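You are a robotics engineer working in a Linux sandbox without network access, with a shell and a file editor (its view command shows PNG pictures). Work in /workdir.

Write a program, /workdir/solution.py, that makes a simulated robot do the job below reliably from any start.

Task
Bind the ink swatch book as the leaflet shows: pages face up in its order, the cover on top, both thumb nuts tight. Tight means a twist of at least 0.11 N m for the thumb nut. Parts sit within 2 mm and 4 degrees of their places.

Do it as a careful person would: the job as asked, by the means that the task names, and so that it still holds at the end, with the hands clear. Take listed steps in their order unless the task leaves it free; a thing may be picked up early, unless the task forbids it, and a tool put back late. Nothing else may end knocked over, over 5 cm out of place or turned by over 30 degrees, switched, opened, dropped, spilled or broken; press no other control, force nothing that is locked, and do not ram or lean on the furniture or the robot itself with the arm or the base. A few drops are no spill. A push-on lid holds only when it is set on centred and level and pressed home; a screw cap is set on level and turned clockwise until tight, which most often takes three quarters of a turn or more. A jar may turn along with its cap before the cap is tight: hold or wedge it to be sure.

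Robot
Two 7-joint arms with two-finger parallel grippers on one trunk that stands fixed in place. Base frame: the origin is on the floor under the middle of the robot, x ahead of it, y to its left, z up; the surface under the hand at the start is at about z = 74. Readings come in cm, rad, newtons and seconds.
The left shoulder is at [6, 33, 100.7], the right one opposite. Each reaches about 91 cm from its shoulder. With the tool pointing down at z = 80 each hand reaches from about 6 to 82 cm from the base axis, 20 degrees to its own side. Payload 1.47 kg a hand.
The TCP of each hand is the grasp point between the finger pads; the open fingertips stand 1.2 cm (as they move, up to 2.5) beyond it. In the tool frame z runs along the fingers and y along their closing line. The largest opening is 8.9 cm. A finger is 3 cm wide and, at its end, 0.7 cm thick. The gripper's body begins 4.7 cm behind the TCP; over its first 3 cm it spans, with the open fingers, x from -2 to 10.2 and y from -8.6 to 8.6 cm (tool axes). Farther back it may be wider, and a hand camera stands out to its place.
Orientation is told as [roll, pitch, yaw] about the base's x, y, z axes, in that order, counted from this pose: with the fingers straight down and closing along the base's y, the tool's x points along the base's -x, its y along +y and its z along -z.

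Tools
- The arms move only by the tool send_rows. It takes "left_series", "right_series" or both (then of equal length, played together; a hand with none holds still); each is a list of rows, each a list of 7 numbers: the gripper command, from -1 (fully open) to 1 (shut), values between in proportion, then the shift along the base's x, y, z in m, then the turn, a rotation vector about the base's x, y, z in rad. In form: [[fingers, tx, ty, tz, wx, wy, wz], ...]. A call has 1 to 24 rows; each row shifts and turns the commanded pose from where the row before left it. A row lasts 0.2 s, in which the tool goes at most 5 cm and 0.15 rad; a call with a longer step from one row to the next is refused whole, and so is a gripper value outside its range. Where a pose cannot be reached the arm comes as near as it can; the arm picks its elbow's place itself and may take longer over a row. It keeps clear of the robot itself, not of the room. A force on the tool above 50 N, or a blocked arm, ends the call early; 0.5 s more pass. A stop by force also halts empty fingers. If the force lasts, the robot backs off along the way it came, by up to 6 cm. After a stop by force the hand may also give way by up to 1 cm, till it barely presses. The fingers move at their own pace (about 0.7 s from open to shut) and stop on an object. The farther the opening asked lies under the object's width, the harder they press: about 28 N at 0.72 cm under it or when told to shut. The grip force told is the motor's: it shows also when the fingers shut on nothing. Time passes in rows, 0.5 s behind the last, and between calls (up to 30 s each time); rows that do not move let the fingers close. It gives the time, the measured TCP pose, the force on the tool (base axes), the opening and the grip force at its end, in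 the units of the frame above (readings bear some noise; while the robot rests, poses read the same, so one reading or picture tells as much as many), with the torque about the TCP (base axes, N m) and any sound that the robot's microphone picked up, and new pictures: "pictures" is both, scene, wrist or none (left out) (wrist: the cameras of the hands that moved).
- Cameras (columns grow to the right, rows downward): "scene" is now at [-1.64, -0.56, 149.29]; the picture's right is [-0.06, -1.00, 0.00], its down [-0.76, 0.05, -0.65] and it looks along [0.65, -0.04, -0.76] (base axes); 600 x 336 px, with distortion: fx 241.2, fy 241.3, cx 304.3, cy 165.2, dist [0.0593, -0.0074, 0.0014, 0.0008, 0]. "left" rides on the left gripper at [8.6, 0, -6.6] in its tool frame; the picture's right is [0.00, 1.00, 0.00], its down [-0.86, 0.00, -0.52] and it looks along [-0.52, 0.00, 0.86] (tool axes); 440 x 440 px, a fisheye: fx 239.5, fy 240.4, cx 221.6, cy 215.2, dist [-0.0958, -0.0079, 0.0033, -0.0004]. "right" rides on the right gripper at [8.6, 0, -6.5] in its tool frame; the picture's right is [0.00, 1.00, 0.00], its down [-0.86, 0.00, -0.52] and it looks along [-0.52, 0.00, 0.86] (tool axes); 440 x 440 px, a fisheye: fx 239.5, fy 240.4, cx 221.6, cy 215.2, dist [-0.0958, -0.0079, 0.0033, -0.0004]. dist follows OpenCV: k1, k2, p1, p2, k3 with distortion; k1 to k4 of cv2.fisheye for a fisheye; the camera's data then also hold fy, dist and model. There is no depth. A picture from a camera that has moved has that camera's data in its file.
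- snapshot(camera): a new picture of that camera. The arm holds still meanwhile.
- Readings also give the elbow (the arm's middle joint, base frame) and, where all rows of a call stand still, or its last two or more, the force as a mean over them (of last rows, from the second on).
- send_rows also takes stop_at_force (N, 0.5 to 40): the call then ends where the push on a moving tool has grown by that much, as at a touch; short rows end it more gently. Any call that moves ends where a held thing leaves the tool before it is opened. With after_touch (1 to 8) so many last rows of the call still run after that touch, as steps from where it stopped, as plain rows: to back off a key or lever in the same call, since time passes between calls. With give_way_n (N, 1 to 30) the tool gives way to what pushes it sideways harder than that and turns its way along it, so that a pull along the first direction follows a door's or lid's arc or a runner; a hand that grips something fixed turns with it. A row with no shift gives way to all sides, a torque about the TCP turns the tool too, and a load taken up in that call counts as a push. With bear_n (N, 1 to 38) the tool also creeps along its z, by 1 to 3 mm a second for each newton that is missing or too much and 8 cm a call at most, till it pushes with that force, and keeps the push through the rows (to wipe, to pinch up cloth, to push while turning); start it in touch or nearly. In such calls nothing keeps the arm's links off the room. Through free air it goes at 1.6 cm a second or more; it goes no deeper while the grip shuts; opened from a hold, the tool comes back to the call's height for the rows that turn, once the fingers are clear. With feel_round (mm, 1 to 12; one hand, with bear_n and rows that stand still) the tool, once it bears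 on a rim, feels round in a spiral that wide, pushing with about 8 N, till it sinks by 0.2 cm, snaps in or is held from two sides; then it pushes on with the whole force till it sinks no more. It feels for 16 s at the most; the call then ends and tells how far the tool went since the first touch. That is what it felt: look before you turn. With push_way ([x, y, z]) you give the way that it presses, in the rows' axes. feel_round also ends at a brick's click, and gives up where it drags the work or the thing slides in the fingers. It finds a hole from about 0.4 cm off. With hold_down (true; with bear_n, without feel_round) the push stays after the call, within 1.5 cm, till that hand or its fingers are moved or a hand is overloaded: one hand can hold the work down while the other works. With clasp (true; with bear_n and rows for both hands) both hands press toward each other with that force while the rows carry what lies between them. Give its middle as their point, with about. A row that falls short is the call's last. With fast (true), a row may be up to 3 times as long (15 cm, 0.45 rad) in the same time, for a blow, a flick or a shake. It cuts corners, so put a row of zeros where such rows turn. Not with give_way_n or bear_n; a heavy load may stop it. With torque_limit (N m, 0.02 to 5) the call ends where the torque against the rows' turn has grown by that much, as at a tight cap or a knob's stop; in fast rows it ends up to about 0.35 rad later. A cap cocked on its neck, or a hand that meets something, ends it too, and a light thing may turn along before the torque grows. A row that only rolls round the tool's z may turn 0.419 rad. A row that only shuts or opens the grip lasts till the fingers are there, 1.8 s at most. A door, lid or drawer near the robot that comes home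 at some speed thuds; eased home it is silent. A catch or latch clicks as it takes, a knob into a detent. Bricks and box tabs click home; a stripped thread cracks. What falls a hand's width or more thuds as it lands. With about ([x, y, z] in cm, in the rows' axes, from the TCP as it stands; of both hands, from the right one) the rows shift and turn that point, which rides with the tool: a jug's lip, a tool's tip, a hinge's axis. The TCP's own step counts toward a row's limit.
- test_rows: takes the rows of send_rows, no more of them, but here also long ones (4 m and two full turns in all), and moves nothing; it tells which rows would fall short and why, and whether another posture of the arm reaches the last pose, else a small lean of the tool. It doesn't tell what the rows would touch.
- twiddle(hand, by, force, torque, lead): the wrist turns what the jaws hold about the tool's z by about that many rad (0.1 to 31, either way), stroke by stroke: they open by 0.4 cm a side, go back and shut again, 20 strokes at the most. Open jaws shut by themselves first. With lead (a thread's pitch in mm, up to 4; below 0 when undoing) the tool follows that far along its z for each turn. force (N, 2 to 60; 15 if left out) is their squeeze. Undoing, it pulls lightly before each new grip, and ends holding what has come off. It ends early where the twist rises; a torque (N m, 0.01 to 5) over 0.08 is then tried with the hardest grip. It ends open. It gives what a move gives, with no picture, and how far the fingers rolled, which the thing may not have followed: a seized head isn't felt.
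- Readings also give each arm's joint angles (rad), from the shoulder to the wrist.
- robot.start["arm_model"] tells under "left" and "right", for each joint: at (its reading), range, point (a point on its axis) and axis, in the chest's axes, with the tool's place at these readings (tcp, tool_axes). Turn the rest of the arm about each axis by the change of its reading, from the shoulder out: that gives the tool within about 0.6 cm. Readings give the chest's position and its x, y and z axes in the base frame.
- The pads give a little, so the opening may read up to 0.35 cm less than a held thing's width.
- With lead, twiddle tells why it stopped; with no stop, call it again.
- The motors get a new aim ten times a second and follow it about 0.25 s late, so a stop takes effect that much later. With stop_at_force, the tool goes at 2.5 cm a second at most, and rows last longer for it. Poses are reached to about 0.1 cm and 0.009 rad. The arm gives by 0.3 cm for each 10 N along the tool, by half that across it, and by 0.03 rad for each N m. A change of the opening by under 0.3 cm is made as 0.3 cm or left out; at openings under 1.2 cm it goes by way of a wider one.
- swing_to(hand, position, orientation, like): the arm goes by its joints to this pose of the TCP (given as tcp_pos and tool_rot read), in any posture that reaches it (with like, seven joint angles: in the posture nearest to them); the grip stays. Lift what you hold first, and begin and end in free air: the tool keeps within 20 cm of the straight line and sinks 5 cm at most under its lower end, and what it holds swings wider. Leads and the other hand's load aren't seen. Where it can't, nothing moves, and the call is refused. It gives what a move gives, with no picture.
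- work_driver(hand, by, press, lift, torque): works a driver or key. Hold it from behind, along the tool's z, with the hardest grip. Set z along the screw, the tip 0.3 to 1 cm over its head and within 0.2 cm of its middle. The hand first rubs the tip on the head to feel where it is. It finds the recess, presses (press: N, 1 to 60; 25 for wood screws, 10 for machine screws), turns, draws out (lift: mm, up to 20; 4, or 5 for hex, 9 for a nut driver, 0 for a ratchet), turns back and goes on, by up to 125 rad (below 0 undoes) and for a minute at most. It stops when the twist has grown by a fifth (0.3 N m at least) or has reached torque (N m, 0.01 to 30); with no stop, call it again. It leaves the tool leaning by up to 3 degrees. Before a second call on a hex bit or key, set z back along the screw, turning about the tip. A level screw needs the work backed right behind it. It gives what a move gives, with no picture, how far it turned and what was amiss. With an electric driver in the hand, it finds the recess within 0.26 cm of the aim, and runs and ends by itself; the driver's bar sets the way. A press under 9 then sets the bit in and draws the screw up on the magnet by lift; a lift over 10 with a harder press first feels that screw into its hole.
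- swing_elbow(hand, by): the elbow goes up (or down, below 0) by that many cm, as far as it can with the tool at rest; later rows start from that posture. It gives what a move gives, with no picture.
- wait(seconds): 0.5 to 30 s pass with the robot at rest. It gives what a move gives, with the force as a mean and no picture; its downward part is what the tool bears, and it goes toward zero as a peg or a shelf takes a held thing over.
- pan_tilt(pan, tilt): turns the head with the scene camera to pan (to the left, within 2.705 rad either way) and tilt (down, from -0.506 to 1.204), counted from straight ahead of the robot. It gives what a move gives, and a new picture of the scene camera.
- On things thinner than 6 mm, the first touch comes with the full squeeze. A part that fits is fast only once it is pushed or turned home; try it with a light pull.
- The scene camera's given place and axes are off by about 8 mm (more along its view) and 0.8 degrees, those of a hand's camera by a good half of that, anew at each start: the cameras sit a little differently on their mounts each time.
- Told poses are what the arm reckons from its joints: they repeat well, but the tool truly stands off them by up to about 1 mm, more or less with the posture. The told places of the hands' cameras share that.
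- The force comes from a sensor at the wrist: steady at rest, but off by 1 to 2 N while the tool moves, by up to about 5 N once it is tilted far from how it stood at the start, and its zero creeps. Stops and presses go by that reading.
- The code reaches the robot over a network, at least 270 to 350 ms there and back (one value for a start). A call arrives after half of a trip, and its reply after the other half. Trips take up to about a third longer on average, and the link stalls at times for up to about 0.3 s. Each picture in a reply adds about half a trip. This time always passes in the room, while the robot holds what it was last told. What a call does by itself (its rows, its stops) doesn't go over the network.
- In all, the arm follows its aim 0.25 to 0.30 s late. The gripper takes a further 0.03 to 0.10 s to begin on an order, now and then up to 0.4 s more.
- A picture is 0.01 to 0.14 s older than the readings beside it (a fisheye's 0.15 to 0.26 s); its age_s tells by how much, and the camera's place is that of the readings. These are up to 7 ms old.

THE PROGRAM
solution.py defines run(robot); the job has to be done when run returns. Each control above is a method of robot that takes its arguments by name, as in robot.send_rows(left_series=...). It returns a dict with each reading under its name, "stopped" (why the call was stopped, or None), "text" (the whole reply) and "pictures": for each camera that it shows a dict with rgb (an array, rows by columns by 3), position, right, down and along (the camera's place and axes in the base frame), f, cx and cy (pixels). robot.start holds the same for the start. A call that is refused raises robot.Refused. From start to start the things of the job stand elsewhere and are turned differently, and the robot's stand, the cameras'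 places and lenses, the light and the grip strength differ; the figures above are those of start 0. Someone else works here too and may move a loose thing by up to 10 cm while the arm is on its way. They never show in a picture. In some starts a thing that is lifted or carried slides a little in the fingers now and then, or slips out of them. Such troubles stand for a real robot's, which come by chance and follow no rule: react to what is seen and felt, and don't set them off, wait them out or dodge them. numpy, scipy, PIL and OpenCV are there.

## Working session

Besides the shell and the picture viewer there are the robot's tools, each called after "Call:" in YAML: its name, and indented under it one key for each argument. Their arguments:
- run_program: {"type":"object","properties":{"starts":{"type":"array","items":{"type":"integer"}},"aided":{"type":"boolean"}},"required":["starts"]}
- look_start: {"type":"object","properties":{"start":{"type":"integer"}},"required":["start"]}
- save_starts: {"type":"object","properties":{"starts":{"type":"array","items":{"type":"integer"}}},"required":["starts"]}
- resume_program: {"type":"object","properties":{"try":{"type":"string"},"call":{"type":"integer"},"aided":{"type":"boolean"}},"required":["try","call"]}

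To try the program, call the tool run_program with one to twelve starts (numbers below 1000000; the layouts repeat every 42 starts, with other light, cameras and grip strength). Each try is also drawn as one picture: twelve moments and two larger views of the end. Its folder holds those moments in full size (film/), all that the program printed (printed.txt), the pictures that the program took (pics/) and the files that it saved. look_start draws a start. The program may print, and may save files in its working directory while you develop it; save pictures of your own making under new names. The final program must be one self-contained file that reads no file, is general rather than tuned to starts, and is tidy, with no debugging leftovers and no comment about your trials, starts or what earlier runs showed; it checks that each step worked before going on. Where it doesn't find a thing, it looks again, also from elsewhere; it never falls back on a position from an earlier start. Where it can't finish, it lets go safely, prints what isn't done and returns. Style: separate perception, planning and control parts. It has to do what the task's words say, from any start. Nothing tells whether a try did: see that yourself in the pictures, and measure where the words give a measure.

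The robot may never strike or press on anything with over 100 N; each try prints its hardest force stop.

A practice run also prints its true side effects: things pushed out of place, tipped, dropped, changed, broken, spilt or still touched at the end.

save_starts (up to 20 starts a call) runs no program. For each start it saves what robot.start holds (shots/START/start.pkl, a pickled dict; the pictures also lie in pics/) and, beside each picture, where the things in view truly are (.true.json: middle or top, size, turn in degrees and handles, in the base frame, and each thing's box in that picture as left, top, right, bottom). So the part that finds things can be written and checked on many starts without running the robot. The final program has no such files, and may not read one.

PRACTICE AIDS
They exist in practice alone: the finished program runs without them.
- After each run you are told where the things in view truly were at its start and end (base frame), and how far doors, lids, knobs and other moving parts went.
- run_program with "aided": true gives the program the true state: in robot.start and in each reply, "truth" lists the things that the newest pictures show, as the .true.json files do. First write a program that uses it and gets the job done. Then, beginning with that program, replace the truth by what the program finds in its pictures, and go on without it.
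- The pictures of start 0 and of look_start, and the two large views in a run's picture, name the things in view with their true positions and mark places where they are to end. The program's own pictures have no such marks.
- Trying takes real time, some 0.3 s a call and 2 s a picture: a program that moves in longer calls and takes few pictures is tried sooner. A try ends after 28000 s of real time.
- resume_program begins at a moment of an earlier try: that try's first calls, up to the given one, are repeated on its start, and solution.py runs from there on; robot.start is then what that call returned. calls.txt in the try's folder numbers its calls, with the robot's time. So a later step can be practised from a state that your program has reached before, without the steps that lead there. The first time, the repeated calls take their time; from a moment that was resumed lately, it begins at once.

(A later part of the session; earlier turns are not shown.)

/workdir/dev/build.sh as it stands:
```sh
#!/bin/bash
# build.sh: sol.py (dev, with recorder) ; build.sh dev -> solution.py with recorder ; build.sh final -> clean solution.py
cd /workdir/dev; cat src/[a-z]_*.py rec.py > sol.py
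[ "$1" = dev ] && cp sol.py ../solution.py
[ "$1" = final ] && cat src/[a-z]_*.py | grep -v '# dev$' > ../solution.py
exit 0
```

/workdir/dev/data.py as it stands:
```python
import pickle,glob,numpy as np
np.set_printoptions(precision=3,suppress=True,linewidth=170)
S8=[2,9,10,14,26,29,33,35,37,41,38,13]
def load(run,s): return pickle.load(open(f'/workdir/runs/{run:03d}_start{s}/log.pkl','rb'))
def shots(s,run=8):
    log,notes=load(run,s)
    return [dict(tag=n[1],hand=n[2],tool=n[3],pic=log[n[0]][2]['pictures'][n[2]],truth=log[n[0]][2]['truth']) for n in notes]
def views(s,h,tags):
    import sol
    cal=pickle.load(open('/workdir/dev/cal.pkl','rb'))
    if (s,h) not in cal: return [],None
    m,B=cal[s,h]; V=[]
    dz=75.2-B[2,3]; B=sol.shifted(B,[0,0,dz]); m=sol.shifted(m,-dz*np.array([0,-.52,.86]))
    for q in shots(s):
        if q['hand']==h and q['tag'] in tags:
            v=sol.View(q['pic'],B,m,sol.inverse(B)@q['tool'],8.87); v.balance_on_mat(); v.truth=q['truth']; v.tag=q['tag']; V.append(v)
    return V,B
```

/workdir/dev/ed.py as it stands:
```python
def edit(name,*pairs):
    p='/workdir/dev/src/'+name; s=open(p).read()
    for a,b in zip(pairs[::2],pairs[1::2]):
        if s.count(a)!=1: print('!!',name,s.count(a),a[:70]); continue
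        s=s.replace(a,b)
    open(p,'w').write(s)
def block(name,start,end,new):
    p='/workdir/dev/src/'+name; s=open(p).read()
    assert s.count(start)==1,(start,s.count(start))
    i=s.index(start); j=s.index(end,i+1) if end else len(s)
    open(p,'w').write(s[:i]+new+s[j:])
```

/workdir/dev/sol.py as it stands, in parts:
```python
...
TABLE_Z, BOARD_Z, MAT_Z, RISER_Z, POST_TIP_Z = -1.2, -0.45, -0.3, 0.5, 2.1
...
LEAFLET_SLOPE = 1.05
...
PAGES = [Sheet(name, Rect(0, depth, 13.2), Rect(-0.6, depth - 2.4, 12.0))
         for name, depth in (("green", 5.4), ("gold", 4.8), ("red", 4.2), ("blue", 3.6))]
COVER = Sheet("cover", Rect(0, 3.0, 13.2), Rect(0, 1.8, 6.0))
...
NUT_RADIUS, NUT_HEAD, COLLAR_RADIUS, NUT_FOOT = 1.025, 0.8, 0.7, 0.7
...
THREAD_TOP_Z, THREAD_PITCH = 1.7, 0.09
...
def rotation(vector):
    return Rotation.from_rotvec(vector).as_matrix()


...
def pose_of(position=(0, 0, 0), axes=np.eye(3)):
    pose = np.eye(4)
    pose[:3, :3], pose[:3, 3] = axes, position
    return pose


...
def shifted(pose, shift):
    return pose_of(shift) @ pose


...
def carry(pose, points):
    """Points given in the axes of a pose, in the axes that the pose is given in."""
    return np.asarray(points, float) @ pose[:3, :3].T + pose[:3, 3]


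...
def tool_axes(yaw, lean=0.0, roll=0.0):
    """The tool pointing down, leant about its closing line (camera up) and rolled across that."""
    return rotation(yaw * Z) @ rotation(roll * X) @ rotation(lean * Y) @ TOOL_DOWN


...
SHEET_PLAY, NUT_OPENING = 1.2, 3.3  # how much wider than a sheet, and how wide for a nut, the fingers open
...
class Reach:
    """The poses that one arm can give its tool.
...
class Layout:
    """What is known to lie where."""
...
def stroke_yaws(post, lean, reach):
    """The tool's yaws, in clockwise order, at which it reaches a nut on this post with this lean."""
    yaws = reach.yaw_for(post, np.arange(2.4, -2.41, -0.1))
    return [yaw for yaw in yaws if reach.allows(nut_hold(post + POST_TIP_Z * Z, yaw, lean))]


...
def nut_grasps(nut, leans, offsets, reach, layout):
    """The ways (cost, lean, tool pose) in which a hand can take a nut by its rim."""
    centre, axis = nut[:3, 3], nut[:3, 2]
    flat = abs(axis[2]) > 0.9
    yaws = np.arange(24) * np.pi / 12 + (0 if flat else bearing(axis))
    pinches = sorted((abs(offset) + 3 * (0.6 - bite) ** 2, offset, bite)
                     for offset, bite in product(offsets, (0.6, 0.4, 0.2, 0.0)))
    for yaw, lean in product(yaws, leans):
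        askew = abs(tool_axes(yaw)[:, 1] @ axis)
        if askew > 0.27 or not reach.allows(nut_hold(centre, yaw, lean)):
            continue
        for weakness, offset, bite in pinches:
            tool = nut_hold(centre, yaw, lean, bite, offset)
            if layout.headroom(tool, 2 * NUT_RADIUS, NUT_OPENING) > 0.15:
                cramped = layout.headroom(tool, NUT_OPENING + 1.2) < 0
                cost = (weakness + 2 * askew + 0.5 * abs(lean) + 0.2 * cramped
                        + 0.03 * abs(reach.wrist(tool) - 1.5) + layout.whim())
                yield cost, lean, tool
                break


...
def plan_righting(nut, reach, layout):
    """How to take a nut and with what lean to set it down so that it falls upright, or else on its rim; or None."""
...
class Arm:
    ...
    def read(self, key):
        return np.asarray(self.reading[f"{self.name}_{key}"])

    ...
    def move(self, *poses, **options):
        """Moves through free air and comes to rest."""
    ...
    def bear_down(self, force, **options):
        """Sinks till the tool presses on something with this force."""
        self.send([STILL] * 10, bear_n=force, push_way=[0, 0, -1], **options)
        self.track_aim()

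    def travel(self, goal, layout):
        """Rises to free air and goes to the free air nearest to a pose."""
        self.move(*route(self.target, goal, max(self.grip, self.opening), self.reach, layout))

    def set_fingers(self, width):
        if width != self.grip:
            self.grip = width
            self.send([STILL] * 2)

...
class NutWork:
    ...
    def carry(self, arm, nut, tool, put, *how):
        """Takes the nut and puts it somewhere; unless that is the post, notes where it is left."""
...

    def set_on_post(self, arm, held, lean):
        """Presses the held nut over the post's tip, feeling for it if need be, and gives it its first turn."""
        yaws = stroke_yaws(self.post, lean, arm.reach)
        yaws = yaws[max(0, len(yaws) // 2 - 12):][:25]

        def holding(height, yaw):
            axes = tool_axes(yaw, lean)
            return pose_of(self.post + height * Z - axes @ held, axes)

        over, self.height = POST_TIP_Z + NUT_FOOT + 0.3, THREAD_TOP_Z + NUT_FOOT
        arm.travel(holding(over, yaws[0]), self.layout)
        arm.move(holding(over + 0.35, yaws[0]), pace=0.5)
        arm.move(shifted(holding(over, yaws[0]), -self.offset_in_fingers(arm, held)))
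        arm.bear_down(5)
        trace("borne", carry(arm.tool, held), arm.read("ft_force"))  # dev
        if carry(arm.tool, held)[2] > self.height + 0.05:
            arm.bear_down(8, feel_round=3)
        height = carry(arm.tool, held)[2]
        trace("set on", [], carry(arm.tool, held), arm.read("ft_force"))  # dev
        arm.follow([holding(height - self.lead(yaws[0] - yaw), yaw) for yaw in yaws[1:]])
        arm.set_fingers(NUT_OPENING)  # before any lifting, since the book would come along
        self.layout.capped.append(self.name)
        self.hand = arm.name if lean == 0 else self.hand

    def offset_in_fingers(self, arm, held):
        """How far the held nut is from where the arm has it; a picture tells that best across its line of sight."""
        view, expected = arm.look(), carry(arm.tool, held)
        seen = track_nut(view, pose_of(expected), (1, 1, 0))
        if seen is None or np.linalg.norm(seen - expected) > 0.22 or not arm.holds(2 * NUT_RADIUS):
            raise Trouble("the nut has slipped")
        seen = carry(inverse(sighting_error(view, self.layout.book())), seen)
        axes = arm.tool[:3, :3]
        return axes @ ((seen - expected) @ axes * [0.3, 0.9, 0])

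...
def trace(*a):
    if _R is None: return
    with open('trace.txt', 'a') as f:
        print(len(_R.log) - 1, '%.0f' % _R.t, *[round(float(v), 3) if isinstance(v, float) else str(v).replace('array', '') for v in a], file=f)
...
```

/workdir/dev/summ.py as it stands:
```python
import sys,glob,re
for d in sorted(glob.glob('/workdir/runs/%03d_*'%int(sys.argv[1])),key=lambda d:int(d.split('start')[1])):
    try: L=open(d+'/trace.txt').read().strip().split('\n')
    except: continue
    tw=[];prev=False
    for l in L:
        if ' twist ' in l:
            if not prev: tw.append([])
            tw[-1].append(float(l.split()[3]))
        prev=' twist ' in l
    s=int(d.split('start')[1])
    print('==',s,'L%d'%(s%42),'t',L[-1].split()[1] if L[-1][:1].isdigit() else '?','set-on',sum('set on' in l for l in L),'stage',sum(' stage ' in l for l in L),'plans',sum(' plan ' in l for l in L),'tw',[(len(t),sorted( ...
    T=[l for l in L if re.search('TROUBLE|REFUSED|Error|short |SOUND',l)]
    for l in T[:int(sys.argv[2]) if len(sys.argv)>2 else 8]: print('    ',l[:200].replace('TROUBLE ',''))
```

```bash
cd /workdir/dev; python3 - <<'E'
from ed import *
block('f_job.py','''    def set_on_post(self, arm, held, lean):''','''    def offset_in_fingers''','''    def set_on_post(self, arm, held, lean):
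        """Presses the held nut over the post's tip, feeling for it if need be."""
        yaws = stroke_yaws(self.post, lean, arm.reach)
        axes = tool_axes(yaws[max(0, len(yaws) // 2 - 12)], lean)
        over = pose_of(self.post + (POST_TIP_Z + NUT_FOOT + 0.3) * Z - axes @ held, axes)
        arm.travel(over, self.layout)
        arm.move(shifted(over, 0.35 * Z), pace=0.5)
        arm.move(shifted(over, -self.offset_in_fingers(arm, held)))
        arm.bear_down(5)
        trace("borne", carry(arm.tool, held), arm.read("ft_force"))  # dev
        self.height = THREAD_TOP_Z + NUT_FOOT
        if carry(arm.tool, held)[2] > self.height + 0.05:
            arm.bear_down(8, feel_round=3)
        trace("set on", [], carry(arm.tool, held), arm.read("ft_force"))  # dev
        arm.set_fingers(NUT_OPENING)  # before any lifting, since the book would come along
        self.layout.capped.append(self.name)
        self.hand = arm.name if lean == 0 else self.hand

''')
edit('d_plan.py','(0.6, 0.4, 0.2, 0.0)','(0.6, 0.4, 0.2, 0.0, -0.2)')
E
./build.sh; cat tnut.py; cat > t14.py <<'E'
from sol import *
for bx,by in ((61.5,.5),(66.5,.5),(66.5,-9.5),(66.5,10.5),(71.5,-9.5)):
  F=np.array([bx+1.95,by,75.2]); R={h:Reach(np.array([6,33*s,100.7])-F) for h,s in (('left',1),('right',-1))}
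  L=Layout(); L.bound=PAGES+[COVER]; L.capped=['left']; L.leaflet=pose_of((17, 0, TABLE_Z), rotation(-LEAFLET_SLOPE * Y))
  out=[]
  for x,y in ((5.2,-5),(5.2,0),(5.2,4),(6.5,-4),(2,-9),(-5.2,0),(4.78,-5.15)):
    for ax,z in ((np.eye(3),.4),(rotation(np.pi*X),.1)):
        nut=pose_of((x,y,z),ax)
        r=[plan_righting(nut,R[h],L) for h in R]
        out.append(min([round(o[0],1) for o in r if o],default=None))
  print(bx,by,out)
E
python3 t14.py
```

```text
from sol import *
import time
def ax(a): 
    a=unit(np.array(a,float)); v=np.cross(Z,a); return rotation(unit(v)*np.arccos(a[2])) if np.linalg.norm(v)>1e-6 else (np.eye(3) if a[2]>0 else rotation(np.pi*X))
C=[((63.45,-4.5),(5.359,28.33,-.2),(-.06,1,0)),((63.45,.5),(13.177,23.06,-.15),(1,.04,0)),((63.45,.5),(-18.34,18.48,-.8),(0,0,-1)),((63.45,.5),(-9,16,.1),(0,0,-1)),((63.45,.5),(-17,7.6,-.2),(1,0,0)),((63.45,.5),(-17,7.6,-.2),(-1,0,0)),((68.45,10.5),(-17,24.8,-.2),(1,0,0)),((68.45,10.5),(-17,24.8,-.2),(-1,0,0)),((63.45,.5),(-9,16,.7),(.6,.8,0)),((63.45,.5),(-9,16,.7),(1,-.3,0)),((63.45,.5),(-9,16,.7),(-1,.3,0))]
for b,p,a in C:
    F=np.array([*b,75.2]); R={h:Reach(np.array([6,33*s,100.7])-F) for h,s in (('left',1),('right',-1))}
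    L=Layout(); L.bound=PAGES+[COVER]; L.leaflet=pose_of((15.5,-5,TABLE_Z),rotation(-LEAFLET_SLOPE*Y))
    nut=pose_of(p,ax(a)); t=time.time()
    for h in R:
        r=plan_righting(nut,R[h],L)
        if r is None: print(p,a,h,None); continue
        c,tool,rel=r; g=plan_staging(nut,tool,rel,h,R,L); n2=g@inverse(tool)@nut
        print(p,a,h,'cost %.2f wrist %.1f lean %.2f'%(c,R[h].wrist(tool),np.arcsin(tool[2,0])),'held',carry(inverse(tool),nut[:3,3]),'rel %.2f'%rel,'wrist %.1f'%R[h].wrist(g),'nut',n2[:3,3],'tilt %.0f'%np.degrees(tilt_of(n2)),'%.1fs'%(time.time()-t))
61.5 0.5 [0.5, 5.2, 0.5, 5.1, 0.5, 5.1, 0.1, 4.3, 0.5, 4.4, 0.5, 4.3, 0.5, 5.8]
66.5 0.5 [0.9, 5.5, 1.4, 7.6, 0.9, 5.4, 0.6, 5.4, 0.5, 4.4, 0.5, 4.3, 1.3, 5.9]
66.5 -9.5 [0.5, 5.2, 0.9, 5.9, 0.9, 5.9, 0.6, 4.3, 0.5, 4.4, 0.5, 4.3, 0.5, 5.9]
66.5 10.5 [0.9, 6.0, 0.9, 6.0, 0.5, 5.2, 0.6, 4.4, 0.8, 4.4, 0.5, 4.3, 1.2, 6.0]
71.5 -9.5 [0.9, 6.6, 1.4, 7.8, 1.4, 7.8, 1.1, 5.4, 0.5, 4.4, 0.5, 4.3, 1.3, 5.9]
```

```bash
cd /workdir/dev; ./build.sh dev
```

```text
(no output)
```

Call:
run_program:
  starts: [209,185,149,150,152,153,154,155,156,157,158,159]
  aided: true

```text
start 209: the program ran to its end; ended at 1314 s after 600 calls; force stops 0; side effects: none; picture: runs/033_start209/film.png
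truly, at the start (base frame, cm): green swatch page middle [77.1, -27.5, 75.8], turned -90.0 degrees; gold swatch page middle [61.9, -27.5, 75.8], turned -90.0 degrees; red swatch page middle [77.7, 8.5, 75.8], turned -90.0 degrees; blue swatch page middle [70.0, -27.5, 75.8], turned -90.0 degrees; swatch book cover middle [70.3, 8.5, 75.8], turned -90.0 degrees; thumb nut middle [67.8, -4.3, 75.4], turned -78.0 degrees; thumb nut middle [59.6, -1.2, 75.4], turned -13.0 degrees; binding board middle [71.5, -9.5, 74.8], turned -90.0 degrees; binding plate middle [73.5, -9.5, 76.1], turned -90.0 degrees
truly, at the end (base frame, cm): green swatch page middle [73.5, -9.5, 75.3], turned -90.0 degrees; gold swatch page middle [73.9, -9.5, 75.5], turned -90.0 degrees; red swatch page middle [74.2, -9.5, 75.8], turned -90.0 degrees; blue swatch page middle [74.4, -9.5, 76.0], turned -90.0 degrees; swatch book cover middle [74.8, -9.5, 76.2], turned -90.0 degrees; thumb nut middle [75.0, -4.9, 76.9], turned -48.0 degrees; thumb nut middle [74.9, -14.1, 76.9], turned -95.0 degrees; binding board middle [71.5, -9.5, 74.8], turned -90.0 degrees; binding plate middle [73.4, -9.5, 76.1], turned -91.0 degrees

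start 185: the program ran to its end; ended at 760 s after 390 calls; force stops 0; side effects: none; picture: runs/033_start185/film.png
truly, at the start (base frame, cm): green swatch page middle [72.1, -17.5, 75.8], turned -90.0 degrees; gold swatch page middle [56.9, -17.5, 75.8], turned -90.0 degrees; red swatch page middle [72.7, 18.5, 75.8], turned -90.0 degrees; blue swatch page middle [65.0, -17.5, 75.8], turned -90.0 degrees; swatch book cover middle [65.3, 18.5, 75.8], turned -90.0 degrees; thumb nut middle [56.1, 19.3, 75.4], turned -91.0 degrees; thumb nut middle [57.2, -4.6, 75.4], turned 89.0 degrees
truly, at the end (base frame, cm): green swatch page middle [68.6, 0.5, 75.3], turned -90.0 degrees; gold swatch page middle [68.9, 0.5, 75.5], turned -90.0 degrees; red swatch page middle [69.2, 0.5, 75.8], turned -90.0 degrees; blue swatch page middle [69.5, 0.4, 76.0], turned -90.0 degrees; swatch book cover middle [69.8, 0.4, 76.2], turned -90.0 degrees; thumb nut middle [70.1, 5.1, 76.9], turned -158.0 degrees; thumb nut middle [70.0, -4.1, 76.9], turned 21.0 degrees

start 149: the program ran to its end; ended at 935 s after 463 calls; force stops 0; side effects: none; picture: runs/033_start149/film.png
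truly, at the start (base frame, cm): green swatch page middle [72.1, -22.5, 75.8], turned -90.0 degrees; gold swatch page middle [56.9, -22.5, 75.8], turned -90.0 degrees; red swatch page middle [72.7, 13.5, 75.8], turned -90.0 degrees; blue swatch page middle [65.0, -22.5, 75.8], turned -90.0 degrees; swatch book cover middle [65.3, 13.5, 75.8], turned -90.0 degrees; thumb nut middle [55.9, -4.1, 75.4], turned -148.0 degrees; thumb nut middle [59.9, -10.5, 75.4], turned -8.0 degrees; binding board middle [66.5, -4.5, 74.8], turned -90.0 degrees; binding plate middle [68.5, -4.5, 76.1], turned -90.0 degrees
truly, at the end (base frame, cm): green swatch page middle [68.5, -4.4, 75.3], turned -90.0 degrees; gold swatch page middle [68.8, -4.4, 75.5], turned -90.0 degrees; red swatch page middle [69.1, -4.4, 75.8], turned -90.0 degrees; blue swatch page middle [69.4, -4.4, 76.0], turned -90.0 degrees; swatch book cover middle [69.7, -4.4, 76.3], turned -90.0 degrees; thumb nut middle [70.0, 0.1, 76.9], turned 153.0 degrees; thumb nut middle [69.9, -9.1, 76.9], turned -60.0 degrees

start 150: the program ran to its end; ended at 725 s after 380 calls; force stops 0; side effects: none; picture: runs/033_start150/film.png
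truly, at the start (base frame, cm): green swatch page middle [67.1, -22.5, 75.8], turned -90.0 degrees; gold swatch page middle [51.9, -22.5, 75.8], turned -90.0 degrees; red swatch page middle [67.7, 13.5, 75.8], turned -90.0 degrees; blue swatch page middle [60.0, -22.5, 75.8], turned -90.0 degrees; swatch book cover middle [60.3, 13.5, 75.8], turned -90.0 degrees; thumb nut middle [51.3, 3.7, 75.4], turned -24.0 degrees; thumb nut middle [47.6, 10.7, 75.4], turned 73.0 degrees; binding board middle [61.5, -4.5, 74.8], turned -90.0 degrees; binding plate middle [63.5, -4.5, 76.1], turned -90.0 degrees
truly, at the end (base frame, cm): green swatch page middle [63.6, -4.6, 75.3], turned -91.0 degrees; gold swatch page middle [63.9, -4.5, 75.5], turned -91.0 degrees; red swatch page middle [64.2, -4.5, 75.8], turned -91.0 degrees; blue swatch page middle [64.5, -4.5, 76.0], turned -91.0 degrees; swatch book cover middle [64.8, -4.5, 76.3], turned -91.0 degrees; thumb nut middle [65.0, -9.1, 76.9], turned -88.0 degrees; thumb nut middle [65.0, 0.1, 76.9], turned 13.0 degrees; binding board middle [61.5, -4.5, 74.8], turned -90.0 degrees; binding plate middle [63.5, -4.5, 76.1], turned -91.0 degrees

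start 152: the program ran to its end; ended at 818 s after 409 calls; force stops 0; side effects: none; picture: runs/033_start152/film.png
truly, at the start (base frame, cm): green swatch page middle [67.1, -17.5, 75.8], turned -90.0 degrees; gold swatch page middle [51.9, -17.5, 75.8], turned -90.0 degrees; red swatch page middle [67.7, 18.5, 75.8], turned -90.0 degrees; blue swatch page middle [60.0, -17.5, 75.8], turned -90.0 degrees; swatch book cover middle [60.3, 18.5, 75.8], turned -90.0 degrees; thumb nut middle [72.8, 25.8, 75.4], turned 55.0 degrees; thumb nut middle [45.0, 18.9, 74.5], turned -135.0 degrees; binding board middle [61.5, 0.5, 74.8], turned -90.0 degrees; binding plate middle [63.5, 0.5, 76.1], turned -90.0 degrees
truly, at the end (base frame, cm): green swatch page middle [63.6, 0.5, 75.3], turned -90.0 degrees; gold swatch page middle [63.9, 0.5, 75.5], turned -90.0 degrees; red swatch page middle [64.2, 0.5, 75.8], turned -90.0 degrees; blue swatch page middle [64.5, 0.5, 76.0], turned -90.0 degrees; swatch book cover middle [64.7, 0.5, 76.2], turned -90.0 degrees; thumb nut middle [65.0, 5.1, 76.9], turned -15.0 degrees; thumb nut middle [65.0, -4.1, 76.9], turned -75.0 degrees

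start 153: the program ran to its end; ended at 931 s after 478 calls; force stops 0; side effects: none; picture: runs/033_start153/film.png
truly, at the start (base frame, cm): green swatch page middle [72.1, -22.5, 75.8], turned -90.0 degrees; gold swatch page middle [56.9, -22.5, 75.8], turned -90.0 degrees; red swatch page middle [72.7, 13.5, 75.8], turned -90.0 degrees; blue swatch page middle [65.0, -22.5, 75.8], turned -90.0 degrees; swatch book cover middle [65.3, 13.5, 75.8], turned -90.0 degrees; thumb nut middle [55.8, -0.8, 75.4], turned -113.0 degrees; thumb nut middle [53.7, 13.4, 75.4], turned -59.0 degrees; binding board middle [66.5, -4.5, 74.8], turned -90.0 degrees; binding plate middle [68.5, -4.5, 76.1], turned -90.0 degrees
truly, at the end (base frame, cm): green swatch page middle [68.6, -4.5, 75.3], turned -91.0 degrees; gold swatch page middle [68.9, -4.5, 75.5], turned -91.0 degrees; red swatch page middle [69.2, -4.5, 75.8], turned -91.0 degrees; blue swatch page middle [69.4, -4.5, 76.0], turned -91.0 degrees; swatch book cover middle [69.7, -4.5, 76.2], turned -91.0 degrees; thumb nut middle [70.0, -9.2, 76.9], turned -174.0 degrees; thumb nut middle [70.0, 0.0, 76.9], turned -44.0 degrees

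start 154: the program ran to its end; ended at 734 s after 401 calls; force stops 0; side effects: none; picture: runs/033_start154/film.png
truly, at the start (base frame, cm): green swatch page middle [67.1, -17.5, 75.8], turned -90.0 degrees; gold swatch page middle [51.9, -17.5, 75.8], turned -90.0 degrees; red swatch page middle [67.7, 18.5, 75.8], turned -90.0 degrees; blue swatch page middle [60.0, -17.5, 75.8], turned -90.0 degrees; swatch book cover middle [60.3, 18.5, 75.8], turned -90.0 degrees; thumb nut middle [53.8, -5.0, 75.4], turned 22.0 degrees; thumb nut middle [49.2, 19.3, 75.4], turned -133.0 degrees; binding board middle [61.5, 0.5, 74.8], turned -90.0 degrees; binding plate middle [63.5, 0.5, 76.1], turned -90.0 degrees
truly, at the end (base frame, cm): green swatch page middle [63.6, 0.6, 75.3], turned -91.0 degrees; gold swatch page middle [63.9, 0.6, 75.5], turned -91.0 degrees; red swatch page middle [64.2, 0.5, 75.8], turned -91.0 degrees; blue swatch page middle [64.5, 0.6, 76.0], turned -91.0 degrees; swatch book cover middle [64.8, 0.5, 76.3], turned -91.0 degrees; thumb nut middle [65.0, -4.1, 76.9], turned -41.0 degrees; thumb nut middle [65.0, 5.1, 76.9], turned 162.0 degrees

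start 155: the program ran to its end; ended at 799 s after 398 calls; force stops 0; side effects: none; picture: runs/033_start155/film.png
truly, at the start (base frame, cm): green swatch page middle [67.1, -7.5, 75.8], turned -90.0 degrees; gold swatch page middle [51.9, -7.5, 75.8], turned -90.0 degrees; red swatch page middle [67.7, 28.5, 75.8], turned -90.0 degrees; blue swatch page middle [60.0, -7.5, 75.8], turned -90.0 degrees; swatch book cover middle [60.3, 28.5, 75.8], turned -90.0 degrees; thumb nut middle [46.4, 7.8, 75.0], turned 92.0 degrees; thumb nut middle [57.2, 9.9, 75.4], turned 102.0 degrees; binding board middle [61.5, 10.5, 74.8], turned -90.0 degrees; binding plate middle [63.4, 10.5, 76.1], turned -90.0 degrees
truly, at the end (base frame, cm): green swatch page middle [63.6, 10.6, 75.3], turned -90.0 degrees; gold swatch page middle [63.9, 10.6, 75.5], turned -90.0 degrees; red swatch page middle [64.2, 10.6, 75.8], turned -90.0 degrees; blue swatch page middle [64.5, 10.6, 76.0], turned -90.0 degrees; swatch book cover middle [64.8, 10.6, 76.2], turned -90.0 degrees; thumb nut middle [65.0, 5.9, 76.9], turned 118.0 degrees; thumb nut middle [65.1, 15.1, 76.9], turned 110.0 degrees; binding board middle [61.5, 10.5, 74.8], turned -90.0 degrees; binding plate middle [63.5, 10.6, 76.1], turned -91.0 degrees

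start 156: the program ran to its end; ended at 720 s after 358 calls; force stops 0; side effects: none; picture: runs/033_start156/film.png
truly, at the start (base frame, cm): green swatch page middle [67.1, -7.5, 75.8], turned -90.0 degrees; gold swatch page middle [51.9, -7.5, 75.8], turned -90.0 degrees; red swatch page middle [67.7, 28.5, 75.8], turned -90.0 degrees; blue swatch page middle [60.0, -7.5, 75.8], turned -90.0 degrees; swatch book cover middle [60.3, 28.5, 75.8], turned -90.0 degrees; thumb nut middle [49.8, 34.6, 75.4], turned 77.0 degrees; thumb nut middle [56.9, 3.6, 75.4], turned 86.0 degrees; binding board middle [61.5, 10.5, 74.8], turned -90.0 degrees; binding plate middle [63.4, 10.5, 76.1], turned -90.0 degrees
truly, at the end (base frame, cm): green swatch page middle [63.6, 10.6, 75.3], turned -91.0 degrees; gold swatch page middle [63.9, 10.5, 75.5], turned -91.0 degrees; red swatch page middle [64.2, 10.5, 75.8], turned -91.0 degrees; blue swatch page middle [64.5, 10.5, 76.0], turned -91.0 degrees; swatch book cover middle [64.8, 10.5, 76.2], turned -91.0 degrees; thumb nut middle [65.0, 15.1, 76.9], turned 0.0 degrees; thumb nut middle [65.0, 5.9, 76.9], turned 70.0 degrees; binding board middle [61.5, 10.5, 74.8], turned -90.0 degrees; binding plate middle [63.4, 10.5, 76.1], turned -90.0 degrees

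start 157: the program ran to its end; ended at 794 s after 424 calls; force stops 0; side effects: none; picture: runs/033_start157/film.png
truly, at the start (base frame, cm): green swatch page middle [72.1, -17.5, 75.8], turned -90.0 degrees; gold swatch page middle [56.9, -17.5, 75.8], turned -90.0 degrees; red swatch page middle [72.7, 18.5, 75.8], turned -90.0 degrees; blue swatch page middle [65.0, -17.5, 75.8], turned -90.0 degrees; swatch book cover middle [65.3, 18.5, 75.8], turned -90.0 degrees; thumb nut middle [58.0, -1.6, 75.4], turned 134.0 degrees; thumb nut middle [54.7, 17.1, 75.4], turned 100.0 degrees; binding board middle [66.5, 0.5, 74.8], turned -90.0 degrees; binding plate middle [68.4, 0.5, 76.1], turned -90.0 degrees
truly, at the end (base frame, cm): green swatch page middle [68.6, 0.6, 75.3], turned -91.0 degrees; gold swatch page middle [68.9, 0.6, 75.5], turned -91.0 degrees; red swatch page middle [69.2, 0.5, 75.8], turned -91.0 degrees; blue swatch page middle [69.5, 0.6, 76.0], turned -91.0 degrees; swatch book cover middle [69.7, 0.6, 76.3], turned -91.0 degrees; thumb nut middle [70.0, -4.0, 76.9], turned 77.0 degrees; thumb nut middle [70.0, 5.2, 76.9], turned 34.0 degrees

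start 158: the program ran to its end; ended at 975 s after 465 calls; force stops 0; side effects: none; picture: runs/033_start158/film.png
truly, at the start (base frame, cm): green swatch page middle [72.1, -12.5, 75.8], turned -90.0 degrees; gold swatch page middle [56.9, -12.5, 75.8], turned -90.0 degrees; red swatch page middle [72.7, 23.5, 75.8], turned -90.0 degrees; blue swatch page middle [65.0, -12.5, 75.8], turned -90.0 degrees; swatch book cover middle [65.3, 23.5, 75.8], turned -90.0 degrees; thumb nut middle [53.8, 18.6, 75.4], turned -172.0 degrees; thumb nut middle [50.5, 9.5, 74.5], turned 128.0 degrees; binding board middle [66.5, 5.5, 74.8], turned -90.0 degrees; binding plate middle [68.5, 5.5, 76.1], turned -90.0 degrees
truly, at the end (base frame, cm): green swatch page middle [68.6, 5.5, 75.3], turned -91.0 degrees; gold swatch page middle [68.9, 5.5, 75.5], turned -90.0 degrees; red swatch page middle [69.2, 5.5, 75.8], turned -90.0 degrees; blue swatch page middle [69.5, 5.5, 76.0], turned -91.0 degrees; swatch book cover middle [69.8, 5.5, 76.2], turned -91.0 degrees; thumb nut middle [70.1, 10.1, 76.9], turned 127.0 degrees; thumb nut middle [70.0, 0.9, 76.9], turned 121.0 degrees

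start 159: the program ran to its end; ended at 833 s after 435 calls; force stops 0; side effects: none; picture: runs/033_start159/film.png
truly, at the start (base frame, cm): green swatch page middle [67.1, -17.5, 75.8], turned -90.0 degrees; gold swatch page middle [51.9, -17.5, 75.8], turned -90.0 degrees; red swatch page middle [67.7, 18.5, 75.8], turned -90.0 degrees; blue swatch page middle [60.0, -17.5, 75.8], turned -90.0 degrees; swatch book cover middle [60.3, 18.5, 75.8], turned -90.0 degrees; thumb nut middle [58.1, 28.4, 75.0], turned -1.0 degrees; thumb nut middle [46.8, 8.5, 75.0], turned -162.0 degrees; binding board middle [61.5, 0.5, 74.8], turned -90.0 degrees; binding plate middle [63.5, 0.5, 76.1], turned -90.0 degrees
truly, at the end (base frame, cm): green swatch page middle [63.6, 0.5, 75.3], turned -90.0 degrees; gold swatch page middle [63.9, 0.5, 75.5], turned -90.0 degrees; red swatch page middle [64.2, 0.5, 75.8], turned -90.0 degrees; blue swatch page middle [64.5, 0.5, 76.0], turned -90.0 degrees; swatch book cover middle [64.8, 0.5, 76.2], turned -90.0 degrees; thumb nut middle [65.1, 5.1, 76.9], turned -175.0 degrees; thumb nut middle [65.0, -4.1, 76.9], turned 133.0 degrees
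```

```bash
cd /workdir/dev; python3 summ.py 33 12; grep -h -A2 "borne" ../runs/033_*/trace.txt | grep -v '^--' | cut -c1-120 | paste - - - | awk '{$1=$1};1'
```

```text
== 149 L23 t 930 set-on 2 stage 0 plans 5 tw [(24, [0.19, 0.2]), (4, [0.24, 0.25])] 
== 150 L24 t 717 set-on 2 stage 0 plans 5 tw [(13, [0.22, 0.23]), (20, [0.23, 0.25])] 
== 152 L26 t 812 set-on 2 stage 2 plans 5 tw [(9, [0.21, 0.23]), (8, [0.24, 0.25])] 
== 153 L27 t 923 set-on 2 stage 0 plans 5 tw [(25, [0.15, 0.16]), (28, [0.15, 0.16])] 
== 154 L28 t 728 set-on 2 stage 0 plans 5 tw [(28, [0.19, 0.2]), (28, [0.19, 0.2])] 
== 155 L29 t 792 set-on 2 stage 1 plans 6 tw [(10, [0.21, 0.26]), (6, [0.24, 0.25])] 
     126 252 a part has slipped from the fingers
     147 299 a part has slipped from the fingers
== 156 L30 t 714 set-on 2 stage 0 plans 5 tw [(7, [0.24, 0.29]), (8, [0.23, 0.24])] 
== 157 L31 t 786 set-on 2 stage 0 plans 5 tw [(28, [0.18, 0.2]), (28, [0.2, 0.21])] 
== 158 L32 t 968 set-on 2 stage 0 plans 5 tw [(6, [0.21, 0.21]), (11, [0.25, 0.26])] 
     285 560 a part has slipped from the fingers
     291 569 a nut is not where it was seen
== 159 L33 t 827 set-on 2 stage 2 plans 5 tw [(28, [0.2, 0.2]), (22, [0.21, 0.21])] 
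== 185 L17 t 754 set-on 2 stage 0 plans 5 tw [(28, [0.2, 0.23]), (17, [0.21, 0.22])] 
== 209 L41 t 1308 set-on 2 stage 0 plans 6 tw [(7, [0.23, 0.27]), (9, [0.21, 0.21]), (11, [0.21, 0.24]), (6, [0.21, 0.21])] 
     226 442 a nut is not where it was seen
209 386 borne [1.62 4.577 2.313] [ 0.6 -0.6 3.8] 209 386 set on [] [1.62 4.577 2.313] [ 0.6 -0.6 3.8] 213 395 track_nut [ 0. 0. -0.134] 0.202 0.984198
388 780 borne [ 1.558 -4.608 2.704] [-2.6 -1.6 4.4] 389 788 stopped right : it sank and bears again, or is s now the measured one [ 1.39 -4.731 4.305] [-1. -1.6 1.2] 389 788 set on [] [ 1.405 -4.674 2.234] [-1. -1.6 1.2]
200 383 borne [1.542 4.613 2.285] [-1.4 1.1 4.8] 200 383 set on [] [1.542 4.613 2.285] [-1.4 1.1 4.8] 204 391 track_nut [0. 0. 0.02] 0.093 0.9558535
295 564 borne [ 1.495 -4.561 2.313] [-1. 1.3 4.5] 295 564 set on [] [ 1.495 -4.561 2.313] [-1. 1.3 4.5] 300 577 track_nut [ 0. 0. -0.065] 0.06 0.9856755
201 392 borne [1.554 4.658 2.273] [-1. 0.3 3.8] 201 392 set on [] [1.554 4.658 2.273] [-1. 0.3 3.8] 205 399 track_nut [ 0. 0. -0.061] 0.161 0.97749144
331 663 borne [ 1.488 -4.589 2.293] [-2. 0.6 4.8] 331 663 set on [] [ 1.488 -4.589 2.293] [-2. 0.6 4.8] 335 670 track_nut [ 0. 0. -0.073] 0.092 0.9760408
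212 394 borne [1.654 4.646 2.258] [-1.7 1.5 4.7] 212 394 set on [] [1.654 4.646 2.258] [-1.7 1.5 4.7] 216 404 track_nut [0. 0. 0.078] 0.107 0.9504762
386 772 borne [ 1.608 -4.601 2.288] [-2.1 -1.8 4.9] 386 772 set on [] [ 1.608 -4.601 2.288] [-2.1 -1.8 4.9] 390 779 track_nut [ 0. 0. -0.017] 0.045 0.97620505
201 380 borne [1.672 4.562 2.36 ] [0. 0.3 3.9] 201 380 set on [] [1.672 4.562 2.36 ] [0. 0.3 3.9] 205 387 track_nut [0. 0. 0.017] 0.12 0.95625865
310 576 borne [ 1.557 -4.603 2.294] [ 0.7 0.2 -0.3] 310 576 set on [] [ 1.557 -4.603 2.294] [ 0.7 0.2 -0.3] 314 582 track_nut [0. 0. 0.009] 0.05 0.9842995
218 429 borne [1.576 4.653 2.34 ] [-0.1 0.3 4.6] 218 429 set on [] [1.576 4.653 2.34 ] [-0.1 0.3 4.6] 222 436 track_nut [ 0. 0. -0.041] 0.147 0.9778913
329 656 borne [ 1.608 -4.622 2.329] [-1.3 0.5 5.2] 329 656 set on [] [ 1.608 -4.622 2.329] [-1.3 0.5 5.2] 333 663 track_nut [0. 0. 0.022] 0.182 0.9799279
201 400 borne [1.635 4.608 2.332] [-2.4 0.9 4.3] 201 400 set on [] [1.635 4.608 2.332] [-2.4 0.9 4.3] 205 408 track_nut [ 0. 0. -0.005] 0.132 0.9418733
287 576 borne [ 1.606 -4.65 2.35 ] [-3.7 1.9 4.2] 287 576 set on [] [ 1.606 -4.65 2.35 ] [-3.7 1.9 4.2] 291 583 track_nut [ 0. 0. -0.042] 0.086 0.97354895
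205 393 borne [1.614 4.513 2.338] [-0.7 0.1 4.6] 205 393 set on [] [1.614 4.513 2.338] [-0.7 0.1 4.6] 209 400 track_nut [ 0. 0. -0.035] 0.137 0.9819039
331 622 borne [ 1.612 -4.657 2.367] [-1.9 1.4 4.7] 331 622 set on [] [ 1.612 -4.657 2.367] [-1.9 1.4 4.7] 336 636 track_nut [0. 0. 0.015] 0.086 0.9669806
204 394 borne [1.63 4.623 2.307] [-3. 2. 5.9] 204 394 set on [] [1.63 4.623 2.307] [-3. 2. 5.9] 208 402 track_nut [ 0. 0. -0.005] 0.089 0.9550352
329 647 borne [ 1.535 -4.601 2.343] [-2.8 1.9 4.6] 329 647 set on [] [ 1.535 -4.601 2.343] [-2.8 1.9 4.6] 333 652 track_nut [ 0. 0. -0.005] 0.218 0.98505104
222 433 borne [1.535 4.666 2.294] [-1.5 0.5 3.7] 222 433 set on [] [1.535 4.666 2.294] [-1.5 0.5 3.7] 226 440 track_nut [ 0. 0. -0.051] 0.192 0.95692664
350 677 borne [ 1.565 -4.594 2.284] [-1.7 1.2 5.4] 350 677 set on [] [ 1.565 -4.594 2.284] [-1.7 1.2 5.4] 354 684 track_nut [ 0. 0. -0.002] 0.15 0.96088624
201 398 borne [1.614 4.639 2.33 ] [-0.1 0.7 4. ] 201 398 set on [] [1.614 4.639 2.33 ] [-0.1 0.7 4. ] 205 404 track_nut [ 0. 0. -0.013] 0.104 0.95102817
310 603 borne [ 1.554 -4.629 2.35 ] [-2.4 -0.6 4.9] 310 603 set on [] [ 1.554 -4.629 2.35 ] [-2.4 -0.6 4.9] 314 610 track_nut [ 0. 0. -0.038] 0.057 0.9813549
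245 486 borne [1.677 4.642 2.33 ] [-0.1 0.6 3.6] 245 486 set on [] [1.677 4.642 2.33 ] [-0.1 0.6 3.6] 249 491 track_nut [0. 0. 0.086] 0.071 0.9542467
415 911 borne [ 1.67 -4.599 2.331] [-0.4 0. 0.6] 415 911 set on [] [ 1.67 -4.599 2.331] [-0.4 0. 0.6] 419 917 track_nut [0. 0. 0.136] 0.08 0.9457519
```

```bash
cd /workdir/dev; sed -n '/CHECKPOINT/,$p' ../runs/033_start209/trace.txt | grep -v " twist \| take " | cut -c1-160; python3 t9.py 33 | cut -c1-220
```

```text
221 429 CHECKPOINT
226 442 TROUBLE a nut is not where it was seen
233 458 nut [-5.617  5.215  0.477] [-0.043 -0.001  0.999]
237 469 track_nut [-0.131 -0.016  0.   ] 0.03 0.9296468
243 481 track_nut [-0.073 -0.127  0.   ] 0.047 0.95868844
245 486 borne [1.677 4.642 2.33 ] [-0.1  0.6  3.6]
245 486 set on [] [1.677 4.642 2.33 ] [-0.1  0.6  3.6]
249 491 track_nut [0.    0.    0.086] 0.071 0.9542467
361 810 stopped right : the torque grew by the amount  s now the measured one [0.916 4.903 4.024] [-1.   1.4 -0.2]
368 824 stopped right  the torque grew by the amount a s now the measured one [1.277 4.003 4.015] [-0.8  1.6 -0.1]
379 837 track_nut [0.    0.    0.208] 0.206 0.9856169
388 855 survey left {} [([-13.927,   8.136,   0.   ])]
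397 872 survey right {} [([-13.927,   8.136,   0.   ])]
403 888 nut [-13.882   8.282   0.485] [-0.023  0.004  1.   ]
407 895 track_nut [ 0.098 -0.103  0.   ] 0.048 0.90351444
413 906 track_nut [-0.044 -0.067  0.   ] 0.055 0.97695774
415 911 borne [ 1.67  -4.599  2.331] [-0.4  0.   0.6]
415 911 set on [] [ 1.67  -4.599  2.331] [-0.4  0.   0.6]
419 917 track_nut [0.    0.    0.136] 0.08 0.9457519
527 1208 stopped right : the torque grew by the amount  s now the measured one [ 1.273 -4.667  4.143] [ 0.2  1.  -0.8]
534 1221 stopped right  the torque grew by the amount a s now the measured one [ 1.554 -4.967  4.143] [ 0.6  1.1 -0.2]
547 1236 track_nut [0.    0.    0.334] 0.298 0.9855774
549 1240 track_nut [0.   0.   0.23] 0.056 0.97581226
553 1248 stopped right  the torque grew by the amount a s now the measured one [ 1.433 -4.977  4.113] [-0.6  0.  -0.6]
560 1259 stopped right  the torque grew by the amount a s now the measured one [ 1.544 -4.927  4.133] [ 0.4  0.8 -0.6]
575 1276 track_nut [0.    0.    0.307] 0.437 0.9828185
577 1280 track_nut [0.    0.    0.266] 0.044 0.9769152
581 1287 stopped right  the torque grew by the amount a s now the measured one [ 1.604 -4.946  4.142] [-0.5  0.1 -0.7]
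588 1296 stopped right  the torque grew by the amount a s now the measured one [ 1.594 -4.997  4.113] [ 0.3 -0.5 -0.6]
598 1308 track_nut [0.    0.    0.275] 0.16 0.99202615
149 r stops [np.float64(2154.0), np.float64(2167.0)] final 2195.0 max 0.20 grip 24 n 24 [-24, -18, -16, -16, -16, -15, -10, -6, -3, -2, -2, -2, -2, -2, -1, -1, -1, -1, -1, 0, 0, 0, 0, 0]
149 r stops [np.float64(2173.0), np.float64(2176.0)] final 2197.0 max 0.25 grip 24 n 4 [-14, -9, -4, 0]
150 l stops [np.float64(2159.0), np.float64(2167.0)] final 2201.0 max 0.23 grip 28 n 13 [-32, -27, -22, -18, -13, -8, -4, -1, 0, 0, 0, 0, 0]
150 l stops [np.float64(2168.0), np.float64(2174.0)] final 2207.0 max 0.25 grip 28 n 20 [-28, -24, -24, -23, -19, -15, -10, -6, -2, -2, -1, -1, -1, -1, -1, 0, 0, 0, 0, 0]
152 l stops [np.float64(2166.0), np.float64(2175.0)] final 2200.0 max 0.23 grip 27 n 9 [-23, -18, -12, -12, -12, -12, -9, -4, 0]
152 l stops [np.float64(2177.0), np.float64(2181.0)] final 2207.0 max 0.25 grip 28 n 8 [-20, -20, -19, -17, -13, -9, -4, 0]
153 l stops [np.float64(2164.0), np.float64(2161.0)] final 2186.0 max 0.16 grip 22 n 25 [-24, -23, -19, -14, -10, -5, -2, -2, -2, -2, -2, -2, -1, -1, -1, -1, -1, -1, -1, -1, -1, 0, 0, 0, 0]
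153 r stops [np.float64(2170.0), np.float64(2179.0)] final 2191.0 max 0.16 grip 22 n 28 [-9, -5, -3, -3, -3, -3, -3, -2, -2, -2, -2, -2, -1, -1, -1, -1, -1, -1, -1, 0, 0, 0, 0, 0, 0, 0, 0, 0]
154 l stops [np.float64(2148.0), np.float64(2161.0)] final 2193.0 max 0.20 grip 23 n 28 [-26, -22, -17, -13, -8, -5, -4, -4, -4, -4, -3, -3, -3, -3, -3, -2, -2, -2, -2, -2, -2, -1, -1, -1, -1, -1, 0, 0]
154 r stops [np.float64(2165.0), np.float64(2170.0)] final 2198.0 max 0.20 grip 23 n 28 [-23, -18, -13, -9, -5, -4, -4, -4, -4, -4, -4, -3, -3, -3, -3, -3, -2, -2, -2, -2, -2, -1, -1, -1, -1, -1, -1, 0]
155 l stops [np.float64(2166.0), np.float64(2171.0)] final 2205.0 max 0.26 grip 28 n 10 [-28, -22, -17, -17, -17, -17, -13, -8, -4, 0]
155 l stops [np.float64(2169.0), np.float64(2177.0)] final 2207.0 max 0.25 grip 28 n 6 [-23, -18, -13, -9, -4, 0]
156 l stops [np.float64(2158.0), np.float64(2168.0)] final 2199.0 max 0.29 grip 28 n 7 [-27, -23, -18, -13, -9, -4, 0]
156 l stops [np.float64(2158.0), np.float64(2172.0)] final 2207.0 max 0.24 grip 28 n 8 [-32, -28, -23, -18, -14, -10, -5, -1]
157 l stops [np.float64(2159.0), np.float64(2164.0)] final 2195.0 max 0.20 grip 25 n 28 [-24, -19, -14, -10, -6, -5, -5, -5, -5, -5, -3, -3, -3, -3, -3, -3, -2, -2, -2, -2, -2, -1, -1, -1, -1, -1, -1, 0]
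157 l stops [np.float64(2172.0)] final 2199.0 max 0.21 grip 25 n 28 [-23, -18, -14, -9, -5, -5, -4, -4, -4, -4, -4, -3, -3, -4, -3, -3, -2, -2, -2, -2, -2, -2, -1, -1, -1, -1, -1, 0]
158 l stops [np.float64(2162.0), np.float64(2168.0)] final 2195.0 max 0.21 grip 28 n 6 [-23, -19, -14, -9, -4, 0]
158 l stops [np.float64(2165.0), np.float64(2175.0)] final 2205.0 max 0.26 grip 28 n 11 [-23, -18, -12, -7, -3, -1, -1, -1, -1, 0, 0]
159 l stops [np.float64(2162.0), np.float64(2170.0)] final 2197.0 max 0.20 grip 27 n 28 [-23, -17, -13, -8, -4, -3, -3, -3, -3, -3, -2, -2, -2, -2, -2, -2, -1, -1, -1, -1, -1, -1, 0, 0, 0, 0, 0, 0]
159 l stops [np.float64(2172.0)] final 2201.0 max 0.21 grip 28 n 22 [-25, -20, -16, -11, -6, -2, -2, -2, -2, -2, -2, -1, -1, -1, -1, -1, -1, -1, 0, 0, 0, 0]
185 l stops [np.float64(2157.0), np.float64(2164.0)] final 2198.0 max 0.23 grip 28 n 28 [-30, -25, -20, -15, -11, -6, -4, -3, -3, -3, -3, -3, -2, -2, -2, -2, -2, -2, -1, -1, -1, -1, -1, -1, 0, 0, 0, 0]
185 r stops [np.float64(2168.0), np.float64(2172.0)] final 2201.0 max 0.22 grip 28 n 17 [-24, -20, -15, -11, -6, -2, -2, -2, -2, -2, -1, -1, -1, -1, -1, 0, 0]
209 r stops [np.float64(2156.0), np.float64(2169.0)] final 2194.0 max 0.27 grip 28 n 7 [-22, -22, -19, -14, -9, -5, 0]
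209 r stops [np.float64(2167.0), np.float64(2173.0), np.float64(2200.0), np.float64(2201.0), np.float64(2203.0), np.float64(2203.0)] final 2205.0 max 0.24 grip 28 n 26 [-27, -22, -18, -18, -18, -17, -13, -8, -4, -4, -4, 
```

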